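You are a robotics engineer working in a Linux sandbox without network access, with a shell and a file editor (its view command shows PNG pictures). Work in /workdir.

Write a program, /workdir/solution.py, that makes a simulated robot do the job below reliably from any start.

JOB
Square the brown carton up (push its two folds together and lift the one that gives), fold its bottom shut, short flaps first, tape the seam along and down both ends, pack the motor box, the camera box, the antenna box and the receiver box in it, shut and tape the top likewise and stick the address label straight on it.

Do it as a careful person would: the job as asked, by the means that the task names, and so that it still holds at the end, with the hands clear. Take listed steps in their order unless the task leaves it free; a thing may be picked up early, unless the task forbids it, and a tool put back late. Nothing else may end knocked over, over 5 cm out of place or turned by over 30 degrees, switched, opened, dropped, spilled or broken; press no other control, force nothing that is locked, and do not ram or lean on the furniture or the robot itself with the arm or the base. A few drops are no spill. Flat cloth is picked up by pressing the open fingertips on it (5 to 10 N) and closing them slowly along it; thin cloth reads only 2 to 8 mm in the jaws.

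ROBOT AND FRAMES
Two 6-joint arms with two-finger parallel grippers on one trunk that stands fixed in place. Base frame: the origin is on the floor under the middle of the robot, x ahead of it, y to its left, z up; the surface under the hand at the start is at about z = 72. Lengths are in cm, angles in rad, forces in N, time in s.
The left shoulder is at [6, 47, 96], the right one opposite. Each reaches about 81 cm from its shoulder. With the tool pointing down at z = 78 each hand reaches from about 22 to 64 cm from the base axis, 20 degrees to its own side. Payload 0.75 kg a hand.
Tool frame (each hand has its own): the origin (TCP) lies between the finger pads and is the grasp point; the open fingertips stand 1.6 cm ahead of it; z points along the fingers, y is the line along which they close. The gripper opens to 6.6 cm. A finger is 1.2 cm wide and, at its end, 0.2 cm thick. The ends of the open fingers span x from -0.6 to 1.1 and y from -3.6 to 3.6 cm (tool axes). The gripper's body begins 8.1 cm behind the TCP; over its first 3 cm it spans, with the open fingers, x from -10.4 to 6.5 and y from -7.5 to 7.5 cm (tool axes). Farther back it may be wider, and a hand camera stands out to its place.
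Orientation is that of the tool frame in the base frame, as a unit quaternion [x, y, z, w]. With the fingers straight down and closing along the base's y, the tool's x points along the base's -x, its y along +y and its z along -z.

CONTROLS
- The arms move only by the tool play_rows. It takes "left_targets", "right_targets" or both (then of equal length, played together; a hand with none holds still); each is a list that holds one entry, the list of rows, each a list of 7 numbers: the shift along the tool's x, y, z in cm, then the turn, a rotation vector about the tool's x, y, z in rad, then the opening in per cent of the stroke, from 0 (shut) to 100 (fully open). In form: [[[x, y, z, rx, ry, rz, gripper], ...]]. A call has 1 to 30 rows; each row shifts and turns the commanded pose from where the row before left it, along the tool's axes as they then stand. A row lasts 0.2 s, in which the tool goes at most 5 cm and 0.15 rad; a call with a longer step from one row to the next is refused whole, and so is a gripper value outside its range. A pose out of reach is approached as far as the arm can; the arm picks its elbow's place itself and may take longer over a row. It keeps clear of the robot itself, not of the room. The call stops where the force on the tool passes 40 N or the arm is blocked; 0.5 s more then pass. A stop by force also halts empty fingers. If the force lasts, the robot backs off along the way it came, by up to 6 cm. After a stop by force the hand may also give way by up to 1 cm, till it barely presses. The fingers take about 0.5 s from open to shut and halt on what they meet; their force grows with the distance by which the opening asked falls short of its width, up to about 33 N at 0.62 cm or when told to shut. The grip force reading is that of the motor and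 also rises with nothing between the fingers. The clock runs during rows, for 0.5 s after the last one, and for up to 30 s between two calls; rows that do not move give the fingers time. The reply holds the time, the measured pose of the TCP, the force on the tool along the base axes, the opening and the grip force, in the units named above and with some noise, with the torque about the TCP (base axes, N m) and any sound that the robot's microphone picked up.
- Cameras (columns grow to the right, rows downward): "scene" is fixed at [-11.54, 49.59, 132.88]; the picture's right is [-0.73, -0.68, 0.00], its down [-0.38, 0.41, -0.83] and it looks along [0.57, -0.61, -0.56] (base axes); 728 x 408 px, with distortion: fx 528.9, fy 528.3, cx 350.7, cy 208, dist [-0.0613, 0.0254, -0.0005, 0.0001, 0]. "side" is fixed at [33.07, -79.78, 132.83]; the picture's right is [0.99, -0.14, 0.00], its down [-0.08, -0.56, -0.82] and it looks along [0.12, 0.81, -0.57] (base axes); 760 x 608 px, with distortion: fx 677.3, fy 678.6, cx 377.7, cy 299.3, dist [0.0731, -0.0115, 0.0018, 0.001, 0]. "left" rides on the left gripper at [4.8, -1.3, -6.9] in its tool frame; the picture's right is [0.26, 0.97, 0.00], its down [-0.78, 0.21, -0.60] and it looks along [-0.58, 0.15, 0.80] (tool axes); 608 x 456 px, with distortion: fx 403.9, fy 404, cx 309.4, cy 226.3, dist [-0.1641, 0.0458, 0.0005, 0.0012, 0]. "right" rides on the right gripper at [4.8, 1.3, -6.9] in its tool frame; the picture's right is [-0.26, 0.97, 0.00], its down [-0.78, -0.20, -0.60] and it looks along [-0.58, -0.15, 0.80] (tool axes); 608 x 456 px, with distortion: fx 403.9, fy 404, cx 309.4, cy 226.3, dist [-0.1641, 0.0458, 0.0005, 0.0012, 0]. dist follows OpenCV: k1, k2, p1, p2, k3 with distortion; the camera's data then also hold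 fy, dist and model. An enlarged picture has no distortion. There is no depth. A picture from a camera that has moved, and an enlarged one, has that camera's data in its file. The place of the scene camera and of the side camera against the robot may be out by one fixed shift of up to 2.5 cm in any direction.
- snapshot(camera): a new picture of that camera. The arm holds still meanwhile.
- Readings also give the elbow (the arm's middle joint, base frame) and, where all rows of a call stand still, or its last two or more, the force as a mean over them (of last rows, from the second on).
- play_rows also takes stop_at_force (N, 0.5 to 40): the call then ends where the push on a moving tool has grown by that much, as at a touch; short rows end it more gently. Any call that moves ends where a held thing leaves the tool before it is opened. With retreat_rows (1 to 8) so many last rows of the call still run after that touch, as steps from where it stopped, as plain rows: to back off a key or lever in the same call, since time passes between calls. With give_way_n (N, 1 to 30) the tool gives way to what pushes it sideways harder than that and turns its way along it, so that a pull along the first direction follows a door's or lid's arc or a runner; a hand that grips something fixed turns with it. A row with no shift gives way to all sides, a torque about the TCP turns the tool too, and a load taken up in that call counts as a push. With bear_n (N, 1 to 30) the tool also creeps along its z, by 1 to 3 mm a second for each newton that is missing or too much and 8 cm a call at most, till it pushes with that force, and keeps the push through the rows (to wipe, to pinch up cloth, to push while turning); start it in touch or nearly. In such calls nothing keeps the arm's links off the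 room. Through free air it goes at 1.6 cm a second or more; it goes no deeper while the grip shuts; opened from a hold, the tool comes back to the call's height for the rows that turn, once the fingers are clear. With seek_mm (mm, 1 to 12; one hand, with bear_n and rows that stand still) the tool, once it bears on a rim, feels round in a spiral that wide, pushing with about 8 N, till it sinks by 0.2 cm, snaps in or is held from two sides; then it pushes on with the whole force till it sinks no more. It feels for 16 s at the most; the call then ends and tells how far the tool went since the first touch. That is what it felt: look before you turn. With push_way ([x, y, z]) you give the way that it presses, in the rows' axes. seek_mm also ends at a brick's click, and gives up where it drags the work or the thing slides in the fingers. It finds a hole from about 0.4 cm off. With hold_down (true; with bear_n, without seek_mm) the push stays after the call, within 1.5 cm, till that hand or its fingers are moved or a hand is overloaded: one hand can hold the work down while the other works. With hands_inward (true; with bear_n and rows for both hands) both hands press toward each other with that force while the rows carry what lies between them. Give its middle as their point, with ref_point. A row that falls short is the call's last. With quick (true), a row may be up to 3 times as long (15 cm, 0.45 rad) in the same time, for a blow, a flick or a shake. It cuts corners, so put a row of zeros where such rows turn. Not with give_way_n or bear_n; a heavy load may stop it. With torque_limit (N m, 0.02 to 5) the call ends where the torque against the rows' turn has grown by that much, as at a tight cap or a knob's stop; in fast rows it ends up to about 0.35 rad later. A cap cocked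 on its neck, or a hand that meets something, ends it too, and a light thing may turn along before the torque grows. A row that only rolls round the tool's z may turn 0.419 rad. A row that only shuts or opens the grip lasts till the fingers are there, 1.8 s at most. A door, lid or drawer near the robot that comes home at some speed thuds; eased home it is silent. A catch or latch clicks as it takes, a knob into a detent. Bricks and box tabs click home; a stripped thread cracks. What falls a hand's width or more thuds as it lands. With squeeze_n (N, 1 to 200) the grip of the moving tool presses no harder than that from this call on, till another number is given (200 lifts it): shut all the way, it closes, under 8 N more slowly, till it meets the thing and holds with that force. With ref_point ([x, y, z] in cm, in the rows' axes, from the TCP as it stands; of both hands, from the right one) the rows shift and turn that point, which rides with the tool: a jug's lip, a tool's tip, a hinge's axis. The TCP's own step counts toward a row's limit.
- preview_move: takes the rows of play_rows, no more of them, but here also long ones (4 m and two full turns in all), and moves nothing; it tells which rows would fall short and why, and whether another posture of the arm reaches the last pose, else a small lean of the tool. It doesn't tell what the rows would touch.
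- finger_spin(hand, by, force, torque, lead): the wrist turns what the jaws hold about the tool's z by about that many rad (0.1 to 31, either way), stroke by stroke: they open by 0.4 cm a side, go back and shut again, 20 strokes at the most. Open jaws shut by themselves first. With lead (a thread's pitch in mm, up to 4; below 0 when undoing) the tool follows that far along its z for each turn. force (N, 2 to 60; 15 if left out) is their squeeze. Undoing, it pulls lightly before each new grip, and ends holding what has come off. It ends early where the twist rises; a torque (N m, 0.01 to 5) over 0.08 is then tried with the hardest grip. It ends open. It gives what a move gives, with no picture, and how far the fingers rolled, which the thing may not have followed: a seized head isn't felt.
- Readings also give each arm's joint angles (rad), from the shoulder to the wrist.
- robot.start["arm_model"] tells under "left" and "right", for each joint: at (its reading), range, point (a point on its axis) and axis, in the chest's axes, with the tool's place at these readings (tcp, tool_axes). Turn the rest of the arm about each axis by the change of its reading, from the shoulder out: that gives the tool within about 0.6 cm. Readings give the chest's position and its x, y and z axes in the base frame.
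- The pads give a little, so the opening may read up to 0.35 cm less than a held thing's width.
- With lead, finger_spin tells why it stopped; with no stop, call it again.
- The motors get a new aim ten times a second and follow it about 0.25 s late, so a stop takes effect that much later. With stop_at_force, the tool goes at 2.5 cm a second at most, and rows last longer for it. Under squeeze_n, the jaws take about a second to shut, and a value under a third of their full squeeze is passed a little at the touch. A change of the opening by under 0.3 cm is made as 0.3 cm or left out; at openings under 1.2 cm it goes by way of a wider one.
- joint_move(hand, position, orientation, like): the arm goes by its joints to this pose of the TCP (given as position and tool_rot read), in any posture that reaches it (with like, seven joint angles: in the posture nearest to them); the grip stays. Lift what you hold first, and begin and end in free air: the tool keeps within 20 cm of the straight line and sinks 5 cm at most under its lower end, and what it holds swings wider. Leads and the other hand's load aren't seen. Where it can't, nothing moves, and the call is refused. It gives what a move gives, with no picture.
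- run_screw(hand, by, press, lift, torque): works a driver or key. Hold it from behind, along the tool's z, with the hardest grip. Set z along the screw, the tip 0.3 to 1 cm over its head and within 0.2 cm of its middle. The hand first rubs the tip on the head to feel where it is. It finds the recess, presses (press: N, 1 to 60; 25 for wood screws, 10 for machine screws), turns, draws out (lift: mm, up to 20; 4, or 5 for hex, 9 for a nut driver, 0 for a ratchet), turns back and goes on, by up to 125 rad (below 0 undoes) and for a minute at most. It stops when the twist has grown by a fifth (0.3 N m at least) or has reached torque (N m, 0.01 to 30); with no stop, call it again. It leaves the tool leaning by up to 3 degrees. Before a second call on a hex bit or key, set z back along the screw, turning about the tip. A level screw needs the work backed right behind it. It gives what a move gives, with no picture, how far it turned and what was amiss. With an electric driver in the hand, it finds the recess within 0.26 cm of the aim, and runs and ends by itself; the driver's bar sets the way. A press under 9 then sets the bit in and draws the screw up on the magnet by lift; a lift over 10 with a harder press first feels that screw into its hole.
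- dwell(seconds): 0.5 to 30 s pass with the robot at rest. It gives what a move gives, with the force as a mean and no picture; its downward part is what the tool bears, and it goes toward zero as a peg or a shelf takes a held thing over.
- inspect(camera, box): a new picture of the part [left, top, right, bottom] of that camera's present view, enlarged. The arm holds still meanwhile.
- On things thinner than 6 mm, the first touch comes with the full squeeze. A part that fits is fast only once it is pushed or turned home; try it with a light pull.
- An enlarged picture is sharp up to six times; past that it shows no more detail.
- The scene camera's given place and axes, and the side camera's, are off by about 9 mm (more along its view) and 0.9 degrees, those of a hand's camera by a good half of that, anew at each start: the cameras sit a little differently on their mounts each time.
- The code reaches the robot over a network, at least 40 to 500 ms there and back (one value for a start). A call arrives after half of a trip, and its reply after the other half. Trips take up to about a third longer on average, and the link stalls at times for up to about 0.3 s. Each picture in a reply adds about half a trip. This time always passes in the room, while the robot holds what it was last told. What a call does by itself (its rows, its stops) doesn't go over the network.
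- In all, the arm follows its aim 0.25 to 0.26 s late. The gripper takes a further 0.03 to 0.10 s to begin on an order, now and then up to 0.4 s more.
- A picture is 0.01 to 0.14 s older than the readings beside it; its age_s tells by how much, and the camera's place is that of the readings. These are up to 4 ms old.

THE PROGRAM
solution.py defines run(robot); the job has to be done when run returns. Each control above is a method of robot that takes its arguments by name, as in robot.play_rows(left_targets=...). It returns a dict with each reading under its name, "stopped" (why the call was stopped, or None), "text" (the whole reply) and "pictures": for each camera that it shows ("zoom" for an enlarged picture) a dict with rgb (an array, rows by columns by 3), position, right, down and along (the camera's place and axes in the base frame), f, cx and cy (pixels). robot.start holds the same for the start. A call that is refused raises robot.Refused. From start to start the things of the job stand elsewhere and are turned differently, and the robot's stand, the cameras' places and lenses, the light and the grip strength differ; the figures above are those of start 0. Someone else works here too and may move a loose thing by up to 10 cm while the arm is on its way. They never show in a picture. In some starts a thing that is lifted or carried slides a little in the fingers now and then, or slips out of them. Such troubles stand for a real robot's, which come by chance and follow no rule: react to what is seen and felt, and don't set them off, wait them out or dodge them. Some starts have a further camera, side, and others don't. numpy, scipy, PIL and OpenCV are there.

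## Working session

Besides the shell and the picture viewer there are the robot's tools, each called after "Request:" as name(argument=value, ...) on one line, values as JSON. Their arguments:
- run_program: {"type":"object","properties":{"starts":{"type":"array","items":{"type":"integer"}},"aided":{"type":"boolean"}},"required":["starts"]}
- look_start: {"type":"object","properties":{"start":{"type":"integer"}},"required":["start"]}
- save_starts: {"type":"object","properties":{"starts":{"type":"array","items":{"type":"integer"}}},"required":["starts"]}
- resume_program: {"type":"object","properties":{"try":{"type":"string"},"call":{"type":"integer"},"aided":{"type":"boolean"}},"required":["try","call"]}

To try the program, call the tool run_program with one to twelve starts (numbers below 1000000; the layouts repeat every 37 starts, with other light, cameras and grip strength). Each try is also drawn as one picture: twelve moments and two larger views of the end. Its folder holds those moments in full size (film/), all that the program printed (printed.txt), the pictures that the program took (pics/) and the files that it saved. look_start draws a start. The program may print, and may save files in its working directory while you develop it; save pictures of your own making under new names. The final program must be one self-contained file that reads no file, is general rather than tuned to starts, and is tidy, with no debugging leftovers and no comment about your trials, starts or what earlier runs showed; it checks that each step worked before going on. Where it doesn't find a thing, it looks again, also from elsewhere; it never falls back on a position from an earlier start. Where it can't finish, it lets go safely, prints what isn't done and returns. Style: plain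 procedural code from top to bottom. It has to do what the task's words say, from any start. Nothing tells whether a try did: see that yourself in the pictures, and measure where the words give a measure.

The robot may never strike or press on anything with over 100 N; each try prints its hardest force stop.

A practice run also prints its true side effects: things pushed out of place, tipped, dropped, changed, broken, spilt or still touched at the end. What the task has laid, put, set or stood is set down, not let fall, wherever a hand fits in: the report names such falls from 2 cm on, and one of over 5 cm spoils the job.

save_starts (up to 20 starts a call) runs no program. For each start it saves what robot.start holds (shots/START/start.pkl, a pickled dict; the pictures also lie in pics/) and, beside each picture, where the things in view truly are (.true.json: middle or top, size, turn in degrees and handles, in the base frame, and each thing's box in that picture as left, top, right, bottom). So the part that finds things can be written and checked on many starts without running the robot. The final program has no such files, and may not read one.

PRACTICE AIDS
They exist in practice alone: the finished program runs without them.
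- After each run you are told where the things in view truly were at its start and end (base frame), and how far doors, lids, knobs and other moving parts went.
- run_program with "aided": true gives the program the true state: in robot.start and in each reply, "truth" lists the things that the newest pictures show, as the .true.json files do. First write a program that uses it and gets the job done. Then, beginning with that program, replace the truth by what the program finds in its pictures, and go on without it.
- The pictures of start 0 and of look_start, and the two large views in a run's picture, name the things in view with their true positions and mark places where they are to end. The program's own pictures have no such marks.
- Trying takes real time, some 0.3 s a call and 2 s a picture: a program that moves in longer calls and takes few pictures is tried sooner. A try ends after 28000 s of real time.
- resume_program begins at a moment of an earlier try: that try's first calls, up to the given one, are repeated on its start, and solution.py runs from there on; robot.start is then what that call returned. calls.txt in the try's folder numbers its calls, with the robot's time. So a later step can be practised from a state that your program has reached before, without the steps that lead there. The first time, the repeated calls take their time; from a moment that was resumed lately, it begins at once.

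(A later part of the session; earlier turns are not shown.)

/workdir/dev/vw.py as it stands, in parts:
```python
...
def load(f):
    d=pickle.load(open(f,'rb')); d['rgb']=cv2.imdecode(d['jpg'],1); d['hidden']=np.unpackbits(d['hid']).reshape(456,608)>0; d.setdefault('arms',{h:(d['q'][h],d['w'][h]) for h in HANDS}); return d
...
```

```bash
cd /workdir && cat dev/mk dev/harness.py dev/mock.py dev/ld.py dev/vw.py dev/m1.py dev/t5.py
```

```text
#!/bin/bash
cd /workdir; (for f in src/[0-9]*.py; do cat $f; done; if [ -n "$1" ]; then cat dev/harness.py "$@"; fi) > solution.py; python3 -c "import ast;ast.parse(open('solution.py').read())"; date +%H:%M:%S


# ================= development harness
import pickle, time, traceback
np.set_printoptions(precision=2,suppress=True,linewidth=200)
DEV=dict(T={},n=0,views=[],fresh={},t0=time.time())
def _note(r):
    DEV['fresh']={t['name']:t for t in r.get('truth') or []}
    for n,t in DEV['fresh'].items(): DEV['T'][n]=dict(t,at=r.get('time_s',LINK.get('reply',{}).get('time_s',0)))
class Spy:
    def __init__(s,robot): s.robot=robot; s.start=robot.start; s.Refused=robot.Refused; _note(robot.start)
    def __getattr__(s,name):
        f=getattr(s.robot,name)
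        def g(**k):
            DEV['n']+=1; r=f(**k); _note(r)
            for l in r.get('text','').split('\n'):
                if l.startswith('heard'): print('     ',r.get('time_s'),l[:90])
            if r.get('stopped'): print('     ',r['time_s'],'STOP',r['stopped'])
            return r
        return g
_picture=picture
def picture(hand):
    v=_picture(hand)
    d={k:x for k,x in v.items() if k in('hand','lens','read','eye','axes','arms')}
    d.update(jpg=cv2.imencode('.png',v['rgb'])[1],hid=np.packbits(v['hidden']),truth=dict(DEV['T']),fresh=list(DEV['fresh']),t=LINK['reply']['time_s'],n=DEV['n'],
             q={h:read_joints(h) for h in HANDS},w={h:width(h) for h in HANDS},ARM={h:dict(ARM[h]) for h in HANDS},WORLD=dict(WORLD),tag=DEV.get('tag'),job={k:x for k,x in JOB.items()})
    pickle.dump(d,open('view_%04d.pkl'%DEV['n'],'wb'))
    return v
def checkpoint(name):
    pickle.dump(dict(ARM=ARM,WORLD=WORLD,JOB=JOB,reply={k:v for k,v in LINK['reply'].items() if k!='pictures'},n=DEV['n'],T=DEV['T']),open(f'ck_{name}.pkl','wb'))
    print(f'CHECKPOINT {name} call {DEV["n"]} t={LINK["reply"]["time_s"]} real={time.time()-DEV["t0"]:.0f}')
def restore(robot,path):
    c=pickle.load(open('/workdir/runs/'+path,'rb')); ARM.update(c['ARM']); WORLD.update(c['WORLD']); JOB.update(c['JOB']); DEV.update(n=c['n'],T=c['T'])
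    LINK.update(robot=Spy(robot),reply=c['reply'],heard=[])
def show(tag,*hs):
    r=LINK['reply']
    for h in hs or HANDS:
        p=pose(h)[0]; print(f"   {tag} t={r['time_s']} {h[0]} p={p.round(1)} p-aim={p-aim(h)[0]} lag={(lag(h)*1000).round().astype(int)} F={np.round(r[h+'_contact_force'])} w={width(h)}")
def spy(cam='scene'):
    LINK['robot'].snapshot(camera=cam)
def angles():
    T=DEV['T']; ab={'left':'L','right':'R','front':'F','back':'B','bottom':'b','top':'t','wall':'W','flap':''}; now=LINK['reply']['time_s']
    c=T.get('brown carton',{})
    print('   carton',c.get('centre'),c.get('yaw'),c.get('tilt'),' '.join(''.join(ab[w] for w in n.split()[2:])+('=%g' if t['at']>=now-0.5 else '~%g')%t['now'] for n,t in sorted(T.items()) if 'now' in t and n.startswith('brown')))
def run(robot):
    try: main(robot)
    except Exception: traceback.print_exc(file=__import__('sys').stdout)
    print('END t',LINK['reply']['time_s'],'calls',DEV['n'],'real %.0f'%(time.time()-DEV['t0']))
#!/usr/bin/env python3
"kinematic dry run of solution.py: mock.py START [ck.pkl]"
import sys,os,runpy,pickle,json,glob,copy,numpy as np
from scipy.spatial.transform import Rotation as Rot
sys.path.insert(0,'/workdir/dev'); import lib1 as L
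s=sys.argv[1]; os.makedirs('/tmp/mock',exist_ok=True); os.chdir('/tmp/mock')
class Refused(Exception): pass
class Robot:
    Refused=Refused
    def __init__(s_):
        s_.start=pickle.load(open(f'/workdir/shots/{s}/start.pkl','rb'))
        s_.r={k:v for k,v in s_.start.items() if k not in('pictures','truth')}; s_.r['pictures']={}; s_.r['text']=''; s_.n=0
        if len(sys.argv)>2: s_.r=pickle.load(open('/workdir/runs/'+sys.argv[2],'rb'))['reply']; s_.r.pop('truth',0)
        s_.P={h:L.read_pose(h,s_.r) for h in L.HANDS}
    def play_rows(s_,**kw):
        r=s_.r=copy.deepcopy(s_.r); s_.n+=1; r['stopped']=None
        for h in L.HANDS:
            rows=kw.get(h+'_targets')
            if not rows: continue
            p,R=s_.P[h]; q=L.joints(h,r); assert len(rows[0])<=30
            for x in rows[0]:
                x=np.array(x); assert np.linalg.norm(x[:3])<=5 and np.linalg.norm(x[3:6])<=0.15,x
                p=p+R@x[:3]; R=R@Rot.from_rotvec(x[3:6]).as_matrix(); q2=L.ik(h,p,R,q)
                if q2 is None: print('MOCK: out of reach',h,p); continue
                if np.abs(q2-q).max()>0.45: print('MOCK: joint jump',h,q,q2)
                q=q2
            s_.P[h]=(p,R); r[h+'_position']=list(p); r[h+'_tool_rot']=list(Rot.from_matrix(R).as_quat()); r[h+'_joint angles']=list(np.insert(q,2,0)); r[h+'_width']=x[6]*.066
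            n=len(rows[0])
        r['time_s']=round(r['time_s']+0.2*n+0.7,1); return r
    def snapshot(s_,camera): return dict(text='',stopped=None,pictures={camera:s_.start['pictures'].get(camera)})
    def dwell(s_,seconds): return s_.r
R=Robot(); runpy.run_path('/workdir/solution.py')['run'](R); print('MOCK OK',R.n,'calls',R.r['time_s'],'s')
"load the sources as one namespace: from ld import *"
import glob,pickle,json,sys,time
for _f in sorted(glob.glob('/workdir/src/[0-9]*.py')): exec(compile(open(_f).read(),_f,'exec'),globals())
np.set_printoptions(precision=2,suppress=True,linewidth=200)
def things(s):
    T={}
    for f in sorted(glob.glob(f'/workdir/shots/{s}/pics/*.true.json')):
        for t in json.load(open(f))['things']: T[t['name']]=t
    return T
class Still:
    def __init__(s,r): s.start=r
    def snapshot(s,camera): return s.start
from ld import *
import os
def load(f):
    d=pickle.load(open(f,'rb')); d['rgb']=cv2.imdecode(d['jpg'],1); d['hidden']=np.unpackbits(d['hid']).reshape(456,608)>0; d.setdefault('arms',{h:(d['q'][h],d['w'][h]) for h in HANDS}); return d
def start_of(run): return int(run.rstrip('/').split('start')[-1])
def surveyed(run,redo=False):
    run='/workdir/runs/'+run; V=[load(f) for f in sorted(glob.glob(run+'/view_*.pkl'))][:16]
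    c=pickle.load(open(run+'/ck_survey.pkl','rb')); ARM.update(c['ARM']); LINK['reply']=c['reply']; WORLD.clear()
    if redo or not os.path.exists(run+'/cal.pkl'):
        P=calibrate(V); pickle.dump((P,{h:(ARM[h]['offset'],ARM[h]['mount'],ARM[h]['white']) for h in HANDS}),open(run+'/cal.pkl','wb'))
    P,cal=pickle.load(open(run+'/cal.pkl','rb'))
    for h in HANDS: ARM[h]['offset'],ARM[h]['mount'],ARM[h]['white']=cal[h]
    for v in V: place(v,*cal[v['hand']][:2]); hide_arms(v,14)
    T=dict(c['T']); T.update({k:v for k,v in things(start_of(run)%37).items() if k not in T})
    return V,P,T
def tblock(t): return block(t['centre'],turn(Z,t['yaw']),t['size'])
def outline(im,v,pts,col=(0,255,0)):
    if ((pts-v['eye'])@v['axes'][:,2]).min()<1: return
    cv2.polylines(im,[cv2.convexHull(np.round(project(v,pts)*8).astype(np.int32))],True,col,1,cv2.LINE_AA,3)
def sheet(ims,n,w=480,f='/workdir/v/a.jpg'):
    ims=[cv2.resize(i,(w,int(w*ims[0].shape[0]/ims[0].shape[1])),interpolation=cv2.INTER_AREA) for i in ims]; ims+=[ims[0]*0]*(-len(ims)%n)
    cv2.imwrite(f,np.vstack([np.hstack(ims[i:i+n]) for i in range(0,len(ims),n)])[...,::-1],[cv2.IMWRITE_JPEG_QUALITY,90])
RUNS=[os.path.basename(os.path.dirname(f)) for f in sorted(glob.glob('/workdir/runs/*/ck_survey.pkl'))]
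def main(robot):
    connect(Spy(robot))
    views=survey()
    checkpoint('survey')
from vw import *
for r in RUNS:
    V,P,T=surveyed(r)
    d=np.mean([find_box(n,V,TABLE,(43,12),32)[:2]-T[n]['centre'][:2] for n in BOXES],0); find_label(V,(55,16),22)
    t=T['brown carton']; o=np.array(t['centre'][:2])+d
    def m(a,b,w,x,yaw):
        return [("brown",[corners(p) for p in placed(o[0]+x,o[1],TABLE,yaw,[(((a+b)/2,0,0.4),(b-a,HEIGHT,0.8)),((15,0,1.1),(2*(b-15),HEIGHT,0.4)),((0,0,0.2),(21.6,HEIGHT+2*w,0.4)),((15,0,1.1),(21.6,HEIGHT+2*w,0.4))])])]
    x,q=fit(V,m,(-11.2,26.2,7.6,0,t['yaw']),(.5,.5,.5,.5,1)); print(r,x-(0,0,0,0,t['yaw']),q,end=' ')
    pts=P[np.min([distance(P,p) for ps in WORLD.values() for p in ps],0)>1.5]
    pts=pts[(pts[:,0]>55)&(np.abs(pts[:,1]+15)<45)&(pts[:,2]>74)]
    b=find_leaflet(pts); L=pts@b[1]; dep=b[0]@b[1][:,0]-10; ins=np.abs(L[:,0]-dep)<0.6
    print(ins.sum(),np.percentile(L[ins,1],(0,1,5,95,99,100)),'yaw %.0f'%bearing(b[1][:,0]),end=' ')
    if 'carton leaflet' in T: t=T['carton leaflet']; print('TRUE',t['yaw']+90,np.array(t['centre'])@b[1][:,1]+np.array([-21,21]),t['size'],end='')
    print()
```

```bash
cd /workdir/dev && for e in 13 18 21 22 23 26 29 31 34 35 36; do echo "#### e$e"; cat e$e.py; done
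```

```text
#### e13
def main(robot):
    restore(robot,'020_start18/ck_rest.pkl')
    o,u,v=carton(); th=wall()
    t=np.radians(28); RR=frame(-u*np.sin(t)-Z*np.cos(t),-u); w=3.6; g=w/6.6*100
    tcp=lambda tip: tip-1.6*RR[:,2]+w/2*RR[:,1]
    def arc(x,out=0,down=1.0):
        x=np.radians(x); return tcp(o+11*u+0.4*Z+14.9*(np.cos(x)*u+np.sin(x)*Z)+out*u-down*Z)
    jmove({'right':(arc(th,2.5)+5*Z,RR,g)},learn=True); go('right',arc(th,2,0.7),learn=True); show('pre','right'); look()
    last=th
    for x in (60,88):
        move({'right':[(arc(y,-0.8,0.7),None,None) for y in np.linspace(last,x,5)[1:]]},v=1); last=x; show('th%d'%x,'right'); look()
    go('right',arc(88,-0.8,2.4),v=0.5); show('press','right'); look()
    checkpoint('sq')
    shift('left',-6*u+14*Z); look()
    for x in (105,120,135,150):
        move({'right':[(arc(y,np.interp(y,[88,120],[-0.8,1]),np.interp(y,[88,120,150],[2.4,1.8,1.2])),None,None) for y in np.linspace(last,x,5)[1:]]},v=1); last=x; show('th%d'%x,'right'); look()
    checkpoint('over')
    for x in (120,90):
        move({'right':[(arc(y,1+(150-y)/30,1.2-(150-y)/40),None,None) for y in np.linspace(last,x,5)[1:]]},v=1); last=x; show('th%d'%x,'right'); look()
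    shift('right',5*u+2*Z,v=1); look(); shift('right',5*u+4*Z); look()
    checkpoint('free')
#### e18
def hands(M,u,phi,t,gap=0,off=0.0,g=80):
    out={}
    for h in HANDS:
        s=SIDE[h]; Q=rot(u,phi); e=Q@Z; d=Q@np.cross(Z,u); a=np.radians(t)
        R=frame(-s*u*np.cos(a)-e*np.sin(a),-s*d)
        out[h]=(tipgo(M+s*(11.37+gap)*u+off*e,R),R,100 if s>0 else 0)
    return out
def run_(lst,**k): return move({h:[x[h] for x in lst] for h in HANDS},**k)
def main(robot):
    restore(robot,'022_start18/ck_free.pkl')
    o,u,v=carton(); M=o+7.85*Z; f=5; off=0.8
    jmove(hands(M+10*Z,u,0,30,4),learn=True); run_([hands(M,u,0,10,2,off)],learn=True); settle(*HANDS)
    run_([hands(M,u,0,10,0.4,off)],v=0.5); run_([hands(M,u,0,10,0.4,off)]*4,F={'left':f*u,'right':-f*u}); show('clamp'); look()
    run_([hands(M+8*Z,u,0,10,0.4,off)],v=1.5); show('lift'); look()
    M2=A(38,-4,84.6); u2=A(0,-1,0)
    for k0,k1 in ((0,0.5),(0.5,1)):
        run_([hands((M+8*Z)*(1-k)+(M2+3.3*Z)*k,unit(u*(1-k)+u2*k),-90*k,10-10*k,0.4,off) for k in np.linspace(k0,k1,6)[1:]],v=1.5,w=0.08,F={'left':f*u2,'right':-f*u2}); show('turn'); look()
    run_([hands(M2,u2,-90,0,0.4,off)],v=0.7); show('down'); look()
    run_([hands(M2,u2,-90,0,0.4,off)]*3,F={h:np.zeros(3) for h in HANDS}); run_([hands(M2,u2,-90,0,4,off),hands(M2+16*Z,u2,-90,0,5,off)]); look()
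    for n,t in S['T'].items():
        pass
    checkpoint('stood')
#### e21
def main(robot):
    restore(robot,'028_start18/ck_stood.pkl')
    M,u,v=standing(); b=np.radians(25); R=frame(v*np.sin(b)-Z*np.cos(b),-u); r=4.8
    def at(th,gap=0,up=0):
        out={}; F={}; x=np.radians(th)
        inside=r*np.sin(x)-(0.3+gap)*np.cos(x); w=np.clip(inside+np.interp(th,[100,125],[1.6,0.3]),1.2,6.6) if th>90 else 6.6
        for h in HANDS:
            s=SIDE[h]; f=Z*np.cos(x)-s*u*np.sin(x); n=s*u*np.cos(x)+Z*np.sin(x)
            tip=M+s*11.2*u+5.25*Z+r*f+(0.3+gap)*n+3.5*v+up*Z
            out[h]=(tipgo(tip+s*u*w/2,R),R,w/6.6*100)
            N=0.5*np.radians(0.425*max(th,0)+5.4)/r*100*(th>-5)*(gap==0)
            F[h]=-N*(n if th<90 else Z*np.sin(x))
        return out,F
    jmove(at(-20,2,2)[0],learn=True); both([at(-20,1)[0]],learn=True); settle(*HANDS); show('pre'); look()
    last=-20
    for th in (45,95,125,145,168):
        P,F=zip(*[at(x) for x in np.arange(last+5,th+1,5.)]); follow(P,F); show('at%d'%th); look(); last=th
        if S['r']['stopped']: break
    checkpoint('pinched')
    both([{h:(None,None,70) for h in HANDS}]*3,F={h:np.zeros(3) for h in HANDS}); look()
    both([at(100,1)[0],at(60,3)[0]],v=1.5); look()
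    both([at(60,3,8)[0]]); look()
    checkpoint('shorts')
#### e22
def main(robot):
    restore(robot,'032_start18/ck_pinched.pkl')
    M,u,v=standing(); F0={h:np.zeros(3) for h in HANDS}
    M2=A(38,-11,M[2]); dy=-105-np.degrees(np.arctan2(u[1],u[0])); c0={h:pose(h) for h in HANDS}
    def carry(k,up): 
        Q=rot(Z,dy*k); return {h:(M+(M2-M)*k+Q@(c0[h][0]-M)+up*Z,Q@c0[h][1],None) for h in HANDS}
    both([carry(0,0)],F=F0); both([carry(0,1)]+[carry(k,1) for k in (.25,.5,.75,1)],v=1); look(); both([carry(1,0)],v=0.5,learn=True); settle(*HANDS); show('set'); look()
    M,u,v=standing()
    both([{h:(S['cmd'][h][0]-SIDE[h]*1.5*u+1*Z,None,80) for h in HANDS}]*2); both([{h:(S['cmd'][h][0]+12*Z-5*v,None,80) for h in HANDS}],v=1.5); look()
    M,u,v=standing(); top=M+5.55*Z
    az=np.radians(50); d=v*np.sin(az)+u*np.cos(az); yl=v*np.cos(az)-u*np.sin(az)
    RL=frame(d-Z,-yl); RR=frame(-u-Z,v)
    if RL[2,0]>0: RL=frame(d-Z,yl)
    def left(tip): return (tipgo(tip-3.3*yl,RL),RL,100)
    def at(th,r=4.5,gap=0,up=0):
        out={}; F={}; x=np.radians(th)
        for h in HANDS:
            s=SIDE[h]; f=Z*np.cos(x)-s*v*np.sin(x); n=s*v*np.cos(x)+Z*np.sin(x)
            tip=top+s*7.65*v+r*f+(0.3+gap)*n+up*Z
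            out[h]=left(tip) if s<0 else (tipgo(tip,RR),RR,0)
            F[h]=-n*0.26*np.radians(0.425*max(th,0)+5.4)/r*100*(th>-5)
        return out,F
    x=at(-15,gap=2,up=7)[0]; both([{h:(S['cmd'][h][0]+SIDE[h]*8*u,None,None) for h in HANDS}]); jmove({h:(x[h][0]+SIDE[h]*8*u,*x[h][1:]) for h in HANDS}); both([x],learn=True); both([at(-15,gap=1.5)[0]],learn=True); settle(*HANDS); show('pre'); look()
    last=-20
    for th in (45,90):
        P,F=zip(*[at(x) for x in np.arange(last+5,th+1,5.)]); follow(P,F); show('at%d'%th); look(); last=th
    checkpoint('longs')
    both([{'left':left(top-3*v+0.9*Z),'right':(S['cmd']['right'][0]+3*u,None,None)}],v=1); look()
    move({'left':[left(top+2.1*v+0.9*Z),left(top+2.1*v+0.2*Z)]},v=0.7,F={'left':-8*Z}); show('over'); look()
    shift('right',6*u+8*Z,F={'right':0*Z}); show('held'); look()
    checkpoint('held')
#### e23
def main(robot):
    restore(robot,'033_start18/ck_held.pkl')
    M,u,v=standing(); F0={h:np.zeros(3) for h in HANDS}
    shift('right',8*u+5*Z); go('left',pose('left')[0]+3*Z,F=F0,v=1); shift('left',8*Z-4*v); look()
    M,u,v=standing(); top=M+5.75*Z; t=np.radians(26); R=frame(v*np.cos(t)-Z*np.sin(t),u)
    if R[2,0]<0: R=frame(R[:,2],-u)
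    at=lambda a,z:(tipgo(top+2*u+a*v+(z+0.35)*Z,R),R,0)
    jmove({'left':at(4,9)},learn=True); settle('left'); snap('left')
    move({'left':[at(4,5),at(3.3,2.5)]},v=1); show('half','left'); look()
    move({'left':[at(2.7,0)]},v=0.7,F={'left':-8*Z}); show('down','left'); look(); snap('left')
    checkpoint('rail')
    gu=rot(Z,5)@A(1,0,0); gv=np.cross(Z,gu); c=A(43.9,-42.8,0)
    R=frame(-Z,gv); H=c-9.4*gu-1.6*gv
    jmove({'right':(H+90*Z,R,60)}); go('right',H+77*Z,R,60,learn=True); settle('right'); go('right',H+74.9*Z,R,60,learn=True); settle('right')
    hold('right',0,5)
    piv=H+24.8*gu+72.5*Z; d=H+74.9*Z-piv
    move({'right':[(piv+rot(gv,a)@d,None,None) for a in np.linspace(0,80,9)[1:]]},v=1.5); shift('right',5*Z,v=1)
    go('right',[40,-40,108],frame(-Z,(0,1,0)),v=2); R=frame(-Z,(0,1,0))
    go('right',None,rot(A(0,1,0),-18)@R,w=0.06); go('right',None,R,w=0.06); look(); gun(); show('hang')
    checkpoint('hang')
#### e26
def main(robot):
    restore(robot,'036_start18/ck_cut.pkl'); S['at']={'right':ROLLER}
    M,u,v=standing(); top=M+5.5*Z; F0={h:np.zeros(3) for h in HANDS}
    def G(a,z,lean): return gunpose(top+a*u+z*Z,u,lean)
    def see(tag,cam='scene'):
        say(); zoom(cam,top+(11 if cam=='scene' else 0)*u,14); P,l=roller_truth(u); d=P-top; print(tag,'roller u %.2f v %.2f z %.2f lean %.0f'%(d@u,d@v,d[2],l),S['T']['brown carton']['centre'],A(S['r']['right_contact_force']).round(),S['r']['right_width'])
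    move({'right':[G(15,4,30),G(2,3,22)]},learn=True); see('above','side')
    move({'right':[G(2,1.2,22)]},v=0.4,F={'right':-7*Z}); see('down','side')
    for a in (5,8,11.3): move({'right':[G(a,1.2,22+a)]},v=0.7); see('roll','side')
    for ph in (45,90):
        x=np.radians(ph); n=np.sin(x)*u+np.cos(x)*Z
        move({'right':[G(11.3+1.2*np.sin(x),1.2*np.cos(x),33+0.37*ph)]},v=0.7,w=0.05,F={'right':-6*n}); see('ph%d'%ph)
    for z in (-1.5,-3,-4.5,-6):
        move({'right':[G(12.5,z,66)]},v=0.5); see('z')
    checkpoint('tab')
    for lean in (50,40,30,20):
        a=np.radians(90-lean); out=max(0,-1.15*np.cos(a)+2.6*np.sin(a)-1.2)
        move({'right':[G(12.5+out,-6,lean)]},v=0.7,w=0.04,F={'right':-3*u}); see('lean%d'%lean)
    for a in (15,17,19,21,23): move({'right':[G(a,-6,30)]},v=0.7,F={'right':0*u}); see('off')
    checkpoint('cut')
#### e29
def main(robot):
    restore(robot,'037_start18/ck_tab.pkl'); S['at']={'right':ROLLER}; hear()
    M,u,v=standing(); top=M+5.5*Z
    def G(a,z,lean): return gunpose(top+a*u+z*Z,u,lean)
    lever=np.cross(top+12*u-A(6,-47,96),u)[2]/100; print('lever',lever)
    def see(tag,cam='scene'):
        zoom(cam,top+11*u,14); P,l=roller_truth(u); d=P-top; print(tag,'roller u %.2f v %.2f z %.2f lean %.0f'%(d@u,d@v,d[2],l),S['T']['brown carton']['centre'])
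    go('left',None,F={'left':-18*Z})
    for z in (0,-2,-4):
        move({'right':[G(16,z,72)]},v=1,w=0.06,F={'right':0*u})
        for a in np.arange(14,9.4,-0.35):
            r=move({'right':[G(a,z,72)]},v=0.5); print('%.1f'%a,(lag('right')*1000).round().astype(int),'%.1f N'%(lag('right')[0]*66/lever),r['right_width'])
            if 'rip' in r['text'].split('heard')[-1][:30] and 'heard' in r['text']: break
        see('z %g'%z)
    move({'right':[G(20,2,60)]},v=1); see('away'); see('away','side')
#### e31
def main(robot):
    restore(robot,'037_start18/ck_cut.pkl'); S['at']={}; hear(); F0={h:np.zeros(3) for h in HANDS}
    gu=rot(Z,5)@A(1,0,0); gv=np.cross(Z,gu); c=A(43.9,-42.8,0)
    R=frame(-Z,gv); H=c-9.4*gu-1.6*gv
    go('left',pose('left')[0]+4*Z,F={'left':0*Z},v=1); shift('left',A(0,22,6))
    piv=H+24.8*gu+72.5*Z; d=H+74.9*Z-piv
    shift('right',10*Z); go('right',piv+rot(gv,88)@d+A(-5,0,7),R,learn=True); look(); gun()
    go('right',piv+rot(gv,88)@d+A(-5,0,2),R,v=1); look(); gun(); show('low','right')
    for a in (70,45,20,0):
        go('right',piv+rot(gv,a)@d*0.98+A(-5*a/88,0,0),v=1.5); look(); gun(); show('a%d'%a,'right')
    hold('right',70); shift('right',15*Z); look(); gun()
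    checkpoint('gunback')
    for h in HANDS: S['bias'][h]*=0
    C=A(41,-10,86)
    for k,(half,goal) in enumerate(((11.37,135),(7.83,135),(11.37,90))):
        M,u,w=box3(); n=u if half>10 else w; n=n*np.sign(n[1]); n[2]=0; M[2]=86; a0=np.degrees(np.arctan2(n[1],n[0]))
        jmove(tips(M+9*Z,n,half,4),learn=True); both([tips(M,n,half,2.5)],learn=True); settle(*HANDS)
        both([tips(M,n,half)],v=0.6); both([tips(M,n,half)]*2,F=squeeze(n,4)); show('clamp')
        ks=np.linspace(0,1,int(abs(goal-a0)/4)+2)[1:]; ns=[azv(a0+(goal-a0)*x) for x in ks]
        follow([tips(M+(C-M)*x,n,half) for x,n in zip(ks,ns)],[squeeze(n,4) for n in ns]); n=ns[-1]; show('turned')
        both([tips(C,n,half,3)],v=1,F=F0); both([tips(C+9*Z,n,half,4)])
    M,u,w=box3(); checkpoint('turned')
    n=u*np.sign(u[1]); M[2]=80.8; half=11.37
    jmove(tips(M+9*Z,n,half,4,-25),learn=True); both([tips(M,n,half,2.5,-25)],learn=True); settle(*HANDS)
    both([tips(M,n,half,0,-25)],v=0.6); both([tips(M,n,half,0,-25)]*2,F=squeeze(n,4)); show('clamp')
    both([tips(M+6*Z,n,half,0,-25)],v=1); box3()
    for r in (5,35,70): both([tips(M+6*Z,n,half,0,r)]); box3()
    both([tips(M+0.3*Z,n,half,0,50)],v=0.7); box3()
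    both([tips(M+0.3*Z,n,half,3,50)],v=1,F=F0); both([tips(M+12*Z,n,half,5)]); box3()
    checkpoint('flipped')
#### e34
def main(robot):
    c0=pickle.load(open('/workdir/runs/043_start18/ck_turned.pkl','rb'))
    init(robot,OFF18); S['T']=c0['T']; S['pics']=c0['pics']; S['at']={}; hear(); S['g']['right']=0
    for k,name in ((2,'antenna box'),(3,'motor box')):
        t=S['T'][name]; print(t); a=np.radians(t['yaw']); y=A(-np.sin(a),np.cos(a),0); y*=np.sign(y[1]) or 1; e=A(np.cos(a),np.sin(a),0); c=A(t['centre']); h=t['size'][2]; g=100; R=frame(-Z,y); R2=frame(-Z,(0,1,0))
        if k==2: c=c+2.5*e+0.5*Z; g=75; R1=frame(-Z-0.45*e,y); R2=R2@R.T@R1; R=R1
        jmove({'left':(tipgo(c-18*R[:,2],R),R,g)},learn=True); go('left',tipgo(c-5*R[:,2],R),learn=True); settle('left'); go('left',tipgo(c,R),v=1); hold('left',0,4); show('grip','left')
        shift('left',A(-4,0,1)); shift('left',15*Z); P=A(10-11*(k//2),20-10*(k%2),83.4+c[2]-72)
        jmove({'left':(tipgo(P+7*Z,R2),R2,0)},learn=True); go('left',tipgo(P+1.5*Z,R2),learn=True); settle('left'); go('left',tipgo(P,R2),v=0.5); show('set','left'); hold('left',100,3); shift('left',7*Z); snap('left'); print(S['T'][name]['centre'])
    checkpoint('parked')
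    t=S['T']['address label']; print(t); c=A(t['centre']); a=np.radians(t['yaw']+90); d=A(np.cos(a),np.sin(a),0)
    b=np.radians(13); R=frame(d*np.cos(b)-Z*np.sin(b),Z); 
    tip=c-3.0*d
    jmove({'left':(A(34,24,98),frame(d-Z,Z+d),60)}); go('left',tipgo(tip-4*d+5*Z,R),R,40,learn=True); snap('left'); go('left',tipgo(tip-3*d,R),R,learn=True); settle('left'); snap('left')
    go('left',tipgo(tip,R),v=0.7); settle('left'); zoom('side',c,10); hold('left',0,5); show('pinch','left'); zoom('side',c,10); snap('left')
    checkpoint('pinch')
    for k in range(4):
        shift('left',-1*d+1.5*Z,v=0.7); show('pull','left'); zoom('side',c,10); print(S['T']['address label'])
    snap('left')
    checkpoint('label')
#### e35
def lab(tag):
    t=S['T']['address label']; print('  label',tag,t['centre'],t['yaw'],t['tilt'],t['foot_top_z'],'tip',pose('left')[0]+1.6*pose('left')[1][:,2],'w',S['r']['left_width'])
def main(robot):
    c0=pickle.load(open('/workdir/runs/046_start18/ck_label.pkl','rb'))
    init(robot,OFF18); S['T']=c0['T']; S['pics']=c0['pics']; S['at']={}; hear(); S['g']['right']=0; S['g']['left']=0
    shift('left',12*Z,learn=True); snap('left'); lab('up')
    p,R=pose('left'); t=S['T']['address label']; print(R.T@(A(t['centre'])-p),R[:,2],R[:,1])
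    M=A(38.4,-6,90.1); d=A(1,0,0)
    b=np.radians(20); R=frame(d*np.cos(b)-Z*np.sin(b),Z); tip=M-2.5*d-2*R[:,0]
    print(S['q']['left'],ik('left',tipgo(tip+12*Z,R),R)); shift('left',A(-5,0,8)); jmove({'left':(tipgo(tip+16*Z,R),R,0)}); go('left',tipgo(tip+8*Z,R),R,learn=True); snap('left'); lab('over')
    go('left',tipgo(tip+3.5*Z,R),R,learn=True); settle('left'); snap('side'); lab('near')
    checkpoint('near')
    for z in (2.5,2,1.5,1,0.6):
        go('left',tipgo(tip+z*Z,R),v=0.5); lab(z); show('down','left')
    zoom('side',M,10); hold('left',15,3); lab('open'); zoom('side',M,10)
    for k in range(3):
        shift('left',-1*d,v=0.5); lab('back')
    zoom('side',M,10); shift('left',5*Z); lab('up'); snap('left')
    checkpoint('laid')
    R=frame(-Z,(0,1,0)); shift('left',A(0,3,8)); jmove({'left':(tipgo(M+12*Z,R),R,0)},learn=True); snap('left')
    for s in (0,3,-3):
        go('left',tipgo(M+s*d+1*Z,R),learn=True); go('left',tipgo(M+s*d,R),F={'left':-6*Z},v=0.4); hold('left',n=3); show('press','left'); lab('press'); shift('left',2*Z,F={'left':0*Z})
    shift('left',5*Z); zoom('side',M,10); lab('end'); print(S['T'].keys())
#### e36
def lab(tag):
    t=S['T']['address label']; print('  label',tag,t)
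def main(robot):
    restore(robot,'048_start18/ck_laid.pkl'); hear(); S['bias']['right']*=0
    shift('left',A(-3,10,8)); h='right'
    M=A(38.2,-5.4,90.2); d=A(1,0,0); R=frame(-Z+A(0.05,0.12,0),(0,1,0))
    shift(h,8*Z); jmove({h:(tipgo(M+6*Z,R),R,0)},learn=True); snap(h); zoom('side',M,10)
    for s in (0,3,-3):
        go(h,tipgo(M+s*d+1*Z,R),learn=True); settle(h); go(h,tipgo(M+s*d,R),F={h:-6*Z},v=0.4); hold(h,n=3); show('press',h); lab('press'); shift(h,2*Z,F={h:0*Z}); zoom('side',M,10)
    shift(h,4*Z); zoom('side',M,10); lab('end'); print(S['T'].keys())
    go(h,tipgo(M+1*Z,R),learn=True); go(h,tipgo(M,R),F={h:-2*Z},v=0.4); shift(h,A(0,-2,0),v=0.5); lab('dragged'); angles(); shift(h,4*Z,F={h:0*Z}); zoom('side',M,10)
```

```bash
cd /workdir && cat dev/design.py | head -30; ls runs | tail -30; python3 - <<'E'
import json,glob
T={}
for f in sorted(glob.glob('/workdir/shots/0/pics/*.true.json')):
    for t in json.load(open(f))['things']: T[t['name']]=t
for n,t in T.items(): print({k:v for k,v in t.items() if k!='box'})
E
```

```text
from ld import *
rng=np.random.default_rng(int(sys.argv[1]))
st=pickle.load(open('/workdir/shots/18/start.pkl','rb')); connect(Still(st))
K=np.array([[404,0,309],[0,404,226],[0,0,1.]])
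CAM={h:frame(GAZE[h],vec(-0.26*SIDE[h],0.97,0)) for h in HANDS}
CAM={h:np.column_stack([C[:,1],-C[:,0],C[:,2]]) for h,C in CAM.items()}
k=rng.random(50); L=np.vstack([np.c_[66+9.6*k*.6,rng.uniform(-30,10,50),72+26.5*k*.6],np.c_[rng.uniform(28,58,20),rng.uniform(8,30,20),rng.uniform(74,79,20)],np.c_[rng.uniform(35,60,8),rng.uniform(-70,-45,8),rng.uniform(72,78,8)]])
N=np.vstack([np.tile(unit(vec(-.94,0,.34)),(50,1)),np.tile(Z,(28,1))])
usual=np.r_[np.radians([0.7,0.7,0.9,2.5,2.5,2.5]),[0.5]*3,[0.009]*3]
def cam(h,q,x):
    tip,tool=forward(h,q+x[:6]); return dict(eye=tip+tool@(LENS[h]+x[6:9]),axes=tool@CAM[h]@cv2.Rodrigues(x[9:])[0],lens=K)
def info(h,q):
    v=cam(h,q,np.zeros(12)); p=project(v,L); d=v['eye']-L; dist=np.linalg.norm(d,axis=1)
    vis=(p[:,0]>20)&(p[:,0]<590)&(p[:,1]>15)&(p[:,1]<330)&((d*N).sum(1)/dist>0.55)&((L-v['eye'])@v['axes'][:,2]>5)
    Jx=np.stack([(project(cam(h,q,np.eye(12)[i]*usual*0.01),L)-p)/0.01 for i in range(12)],-1)
    Jp=np.stack([(project(v,L+np.eye(3)[i]*0.01)-p)/0.01 for i in range(3)],-1)
    w=vis[:,None,None]/2.5
    J=np.zeros((len(L),2,24)); o=12*HANDS.index(h); J[:,:,o:o+12]=Jx; J=J*w; Jp=Jp*w
    return np.einsum('nai,naj->ij',J,J),np.einsum('nai,naj->nij',J,Jp),np.einsum('nai,naj->nij',Jp,Jp),vis.sum()
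def safe(h,q):
    if q is None or ease(h,q)<0.2 or abs(q[3])>1.9 or abs(q[5])>2.5: return False
    P=np.vstack(body(h,q,6.6)); return P[:,2].min()>90.5 and P[:,0].max()<57 and (P[:,1]*SIDE[h]).max()<-1.5 and P[:,0].min()>8
def pose_of(h,eye,tgt,roll):
    C=frame(tgt-eye,heading(roll)); C=np.column_stack([C[:,1],-C[:,0],C[:,2]]); tool=C@CAM[h].T
    return inverse(h,eye-tool@LENS[h],tool)
def cands(h,n,tg=None,steep=0,zr=(98,122)):
    out=[]
    while len(out)<n:
        eye=vec(rng.uniform(18,52),-SIDE[h]*rng.uniform(4,58),rng.uniform(*zr)); t=vec(rng.uniform(42,72),rng.uniform(-25,22),76) if tg is None else vec(*tg,74)
        if unit(eye-t)[2]<steep: continue
030_start18
031_start18
032_start18
033_start18
034_start18
035_start18
036_start18
037_start18
038_start18
039_start18
040_start18
041_start18
042_start18
043_start18
044_start18
045_start18
046_start18
047_start18
048_start18
049_start18
050_start18
052_start0
053_start16
053_start21
053_start25
053_start26
053_start32
053_start4
053_start8
053_start9
{'name': 'brown carton', 'centre': [44.3, -10.8, 72.2], 'size': [22.0, 10.1, 0.4], 'yaw': -108.0, 'tilt': 0, 'foot_top_z': [72.0, 72.3]}
{'name': 'motor box', 'centre': [37.4, 23.9, 74.0], 'size': [5.2, 5.2, 4.0], 'yaw': 157.0, 'tilt': 0, 'foot_top_z': [72.0, 76.0]}
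{'name': 'brown carton inside', 'top': [40.1, -9.4, 79.8], 'size': [20.8, 13.8], 'yaw': -108.0}
{'name': 'camera box', 'centre': [31.3, 6.9, 73.8], 'size': [5.6, 4.4, 3.6], 'yaw': 117.0, 'tilt': 0, 'foot_top_z': [72.0, 75.6]}
{'name': 'antenna box', 'centre': [46.6, 22.0, 73.4], 'size': [9.2, 3.8, 2.8], 'yaw': -79.0, 'tilt': 0, 'foot_top_z': [72.0, 74.8]}
{'name': 'receiver box', 'centre': [41.0, 9.2, 73.2], 'size': [6.6, 4.4, 2.4], 'yaw': 88.0, 'tilt': 0, 'foot_top_z': [72.0, 74.4]}
{'name': 'address label', 'centre': [56.1, 13.2, 79.5], 'size': [6.0, 9.0, 0.0], 'yaw': -66.0, 'tilt': 0, 'foot_top_z': [79.4, 79.6]}
{'name': 'label feeder', 'centre': [59.6, 14.8, 75.7], 'size': [12.0, 11.8, 7.5], 'yaw': -66.0, 'tilt': 0, 'foot_top_z': [72.0, 79.5]}
{'name': 'brown carton left bottom flap', 'centre': [37.3, -4.9, 72.8], 'handles': [[33.8, -6.2, 72.9]], 'moves': 'turns', 'axis': [-0.31, -0.95, 0.03], 'pivot': [41.0, -6.0, 72.8], 'now': 0.0, 'shut_open': [90.0, 0.0]}
{'name': 'brown carton back bottom flap', 'centre': [31.3, -22.4, 73.1], 'handles': [[27.4, -24.8, 73.1]], 'moves': 'turns', 'axis': [-0.31, -0.95, 0.0], 'pivot': [34.9, -23.5, 73.1], 'now': 0.0, 'shut_open': [90.0, 0.0]}
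{'name': 'brown carton front bottom flap', 'centre': [35.9, -8.1, 72.2], 'handles': [[34.2, -3.8, 72.2]], 'moves': 'turns', 'axis': [0.31, 0.95, 0.0], 'pivot': [39.5, -9.3, 72.2], 'now': 0.0, 'shut_open': [90.0, 0.0]}
{'name': 'brown carton back wall', 'centre': [39.8, -25.1, 73.1], 'moves': 'turns', 'axis': [-0.95, 0.31, 0.0], 'pivot': [36.4, -35.5, 72.9], 'now': 178.0, 'shut_open': [90.0, 0.0]}
{'name': 'brown carton right bottom flap', 'centre': [30.6, -25.8, 72.4], 'handles': [[28.5, -22.6, 72.4]], 'moves': 'turns', 'axis': [0.31, 0.95, -0.03], 'pivot': [34.2, -27.0, 72.4], 'now': -0.0, 'shut_open': [90.0, 0.0]}
{'name': 'brown carton left wall', 'centre': [45.4, -7.5, 72.8], 'moves': 'turns', 'axis': [-0.95, 0.31, 0.0], 'pivot': [43.1, -14.6, 72.9], 'now': 2.0, 'shut_open': [90.0, 0.0]}
{'name': 'brown carton right wall', 'centre': [38.7, -28.4, 72.4], 'moves': 'turns', 'axis': [-0.95, 0.31, 0.0], 'pivot': [41.0, -21.3, 72.3], 'now': 2.0, 'shut_open': [90.0, 0.0]}
{'name': 'brown carton back top flap', 'centre': [48.2, -27.8, 73.1], 'handles': [[51.0, -28.7, 73.1]], 'moves': 'turns', 'axis': [0.31, 0.95, 0.0], 'pivot': [44.6, -26.6, 73.1], 'now': 0.0, 'shut_open': [90.0, 0.0]}
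```

View /workdir/start0/pics/000_side.png

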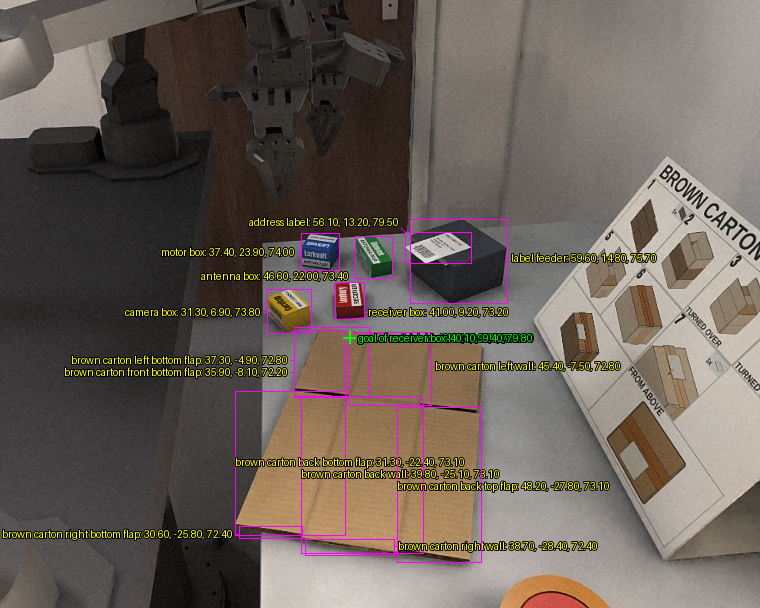

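```bash
cd /workdir/dev && for e in 10 11 12; do echo "#### e$e"; cat e$e.py; done; sed -n 30,64p design.py | cut -c1-200 | head -5; grep -n "def gunpose" -A12 lib1.py; grep -n "ROLLER" lib1.py; grep -n "def tips" -A8 lib1.py; cat lay.py; ls ../v
```

```text
#### e10
def main(robot):
    init(robot,OFF18)
    c=S['T']['brown carton']; a=np.radians(c['yaw']); u=A(np.cos(a),np.sin(a),0); v=np.cross(Z,u); o=A(c['centre']); o[2]=72
    t=np.radians(38); RL=frame(u*np.sin(t)-Z*np.cos(t),-u)
    t=np.radians(25); RR=frame(-u*np.sin(t)-Z*np.cos(t),-v)
    L=o-12.5*u+1.5*v; Rr=o+28*u+1.5*v
    move({'left':[(tipgo(L+10*Z,RL),RL,0),(tipgo(L+.5*Z,RL),RL,0)],'right':[(tipgo(Rr+10*Z,RR),RR,80),(tipgo(Rr+.6*Z,RR),RR,80)]},learn=True)
    settle(*HANDS); show('settled')
    move({'left':[(S['cmd']['left'][0]+1.3*u,None,None)],'right':[(S['cmd']['right'][0]-2.3*u,None,None)]},v=0.5); show('in')
    checkpoint('in')
    for k in range(5):
        move({'left':[(S['cmd']['left'][0]+0.8*u,None,None)],'right':[(S['cmd']['right'][0]-0.8*u+0.3*k*Z,None,None)]},v=0.5); show('push'); look()
        if S['T']['brown carton left wall']['now']>15: break
    checkpoint('pop')
#### e11
def main(robot):
    restore(robot,'019_start18/ck_pop.pkl')
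    o,u,v=carton(); RL=S['cmd']['left'][1]; RR=S['cmd']['right'][1]
    o=o-1.5*v*0
    def arc(x,r=14.9,lead=1.0,back=0):
        x=np.radians(x); return tipgo(o+11*u+0.5*Z+r*(np.cos(x)*u+np.sin(x)*Z)-(lead+back)*u,RR)
    move({'left':[(tipgo(o-10.5*u+.5*Z,RL),None,None)],'right':[(arc(45,14.7),None,None)]},v=0.7); show('45'); look()
    move({'right':[(arc(x,14.5),None,None) for x in np.linspace(45,88,6)[1:]]},v=1); show('88'); look()
    checkpoint('sq')
    move({'right':[(arc(x,14.5,-1),None,None) for x in (75,60,45,35)]},v=1); shift('right',3*u+3*Z); look()
    checkpoint('rest')
    o,u,v=carton(); th=wall()
    go('right',arc(th,14.9,0,2)+4*Z,learn=True); go('right',arc(th,14.9,0,2)+0.5*Z); show('top','right'); look()
    for x in (th+5,th+15,th+30,88):
        go('right',arc(x,14.9,1,2)-0.3*Z,v=0.7); show('top%d'%x,'right'); look()
    checkpoint('top')
#### e12
def main(robot):
    restore(robot,'020_start18/ck_sq.pkl')
    o,u,v=carton(); RL=S['cmd']['left'][1]; RR=S['cmd']['right'][1]
    def arc(x,r=14.9,lead=1.0,back=0):
        x=np.radians(x); return tipgo(o+11*u+0.5*Z+r*(np.cos(x)*u+np.sin(x)*Z)-(lead+back)*u,RR)
    for k in range(2):
        rest(seconds=30); hold('right'); show('held','right'); look()
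    move({'right':[(arc(x,14.5,-1),None,None) for x in (75,60,45,35)]},v=1); shift('right',3*u+3*Z); look()
    rest(seconds=30); look()
        if unit(eye-t)[2]<steep: continue
        q=pose_of(h,eye,t,rng.uniform(-180,180))
        if safe(h,q): out.append((h,q,info(h,q)))
    return out
WORK=[]
240:def gunpose(P,u,lean,pitch=0):
241-    v=np.cross(Z,u); R=rot(v,lean)@frame(-Z,-u)
242-    return A(P)-R@ROLLER,R@ry(np.radians(pitch)),None
243-def say():
244-    t=S['r']['text']
245-    for l in t.split('\n'):
246-        if re.search('sound|heard|micro',l): print('   ',l[:200])
247-def news():
248-    k=S.setdefault('known',set())
249-    for n,t in S['T'].items():
250-        if n not in k and 'tape' in n and n!='red tape gun': print('   NEW',t)
251-        k.add(n)
252-
239:ROLLER=A(-0.5,-3.45,25.7)
242:    return A(P)-R@ROLLER,R@ry(np.radians(pitch)),None
283:def tips(M,n,half,gap=0,roll=0,t=40):
284-    out={}; az=np.degrees(np.arctan2(n[1],n[0]))
285-    for h in HANDS:
286-        s=SIDE[h]; a=np.radians(90+(0.2 if s<0 else 0.5)*(az-90)); d=s*A(np.cos(a),np.sin(a),0)
287-        z=d*np.cos(np.radians(t))-Z*np.sin(np.radians(t)); R=frame(z,np.cross(Z,d)); R=R if R[2,0]<0 else R@rz(np.pi)
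288-        R=R@rz(np.radians(s*roll))
289-        out[h]=(tipgo(M-s*(half+0.3+gap)*n,R),R,0)
290-    return out
291-def azv(a): return A(np.cos(np.radians(a)),np.sin(np.radians(a)),0)
import sys,glob,json,pickle; sys.path.insert(0,'/workdir/dev')
from lib1 import *
def things(s):
    T={}
    for f in sorted(glob.glob(f'/workdir/shots/{s}/pics/*.true.json')):
        for t in json.load(open(f))['things']: T[t['name']]=t
    return T
if __name__=='__main__':
    k=3.2; ims=[]
    for s in range(37):
        T=things(s); st=pickle.load(open(f'shots/{s}/start.pkl','rb'))
        im=np.zeros((int(65*k),int(115*k),3),'u1')
        for c in ('scene','side','right','left'):
            if c not in st['pictures']: continue
            p=st['pictures'][c]; o=ortho(p,(80,50,72),A(0,-1,0),A(-1,0,0),115,65,k); m=(o.max(2)>55)|(im.max(2)==0); im[m]=o[m]
        P=lambda x:(int((50-x[1])*k),int((80-x[0])*k))
        for n,t in T.items():
            if 'size' in t and ('flap' not in n and 'wall' not in n and 'inside' not in n):
                a=np.radians(t['yaw']); u=A(np.cos(a),np.sin(a)); v=A(-u[1],u[0]); c=A(t['centre'][:2]); sx,sy=t['size'][:2]
                if n=='brown carton': c=c-7.5*u; sx,sy=37,25.3
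                cv2.polylines(im,[np.int32([P(c+i*u*sx/2+j*v*sy/2) for i,j in((1,1),(1,-1),(-1,-1),(-1,1))])],True,(0,255,0),1)
        cv2.circle(im,P((42,-10)),int(15*k),(255,0,255),1); cv2.line(im,P((25,50)),P((25,-65)),(0,255,255),1)
        cv2.putText(im,str(s),(3,15),0,0.6,(255,255,0),2); ims.append(im)
    ims+=[ims[0]*0]*3
    cv2.imwrite('v/a.jpg',np.vstack([np.hstack(ims[i:i+5]) for i in range(0,40,5)])[...,::-1])
    print([n for n in things(0)])
a.jpg
m_scene0.jpg
m_scene1.jpg
m_side0.jpg
m_side1.jpg
```

```bash
cd /workdir && python3 dev/lay.py
```

```text
['brown carton', 'motor box', 'brown carton inside', 'camera box', 'antenna box', 'receiver box', 'address label', 'label feeder', 'brown carton left bottom flap', 'brown carton back bottom flap', 'brown carton front bottom flap', 'brown carton back wall', 'brown carton right bottom flap', 'brown carton left wall', 'brown carton right wall', 'brown carton back top flap']
```

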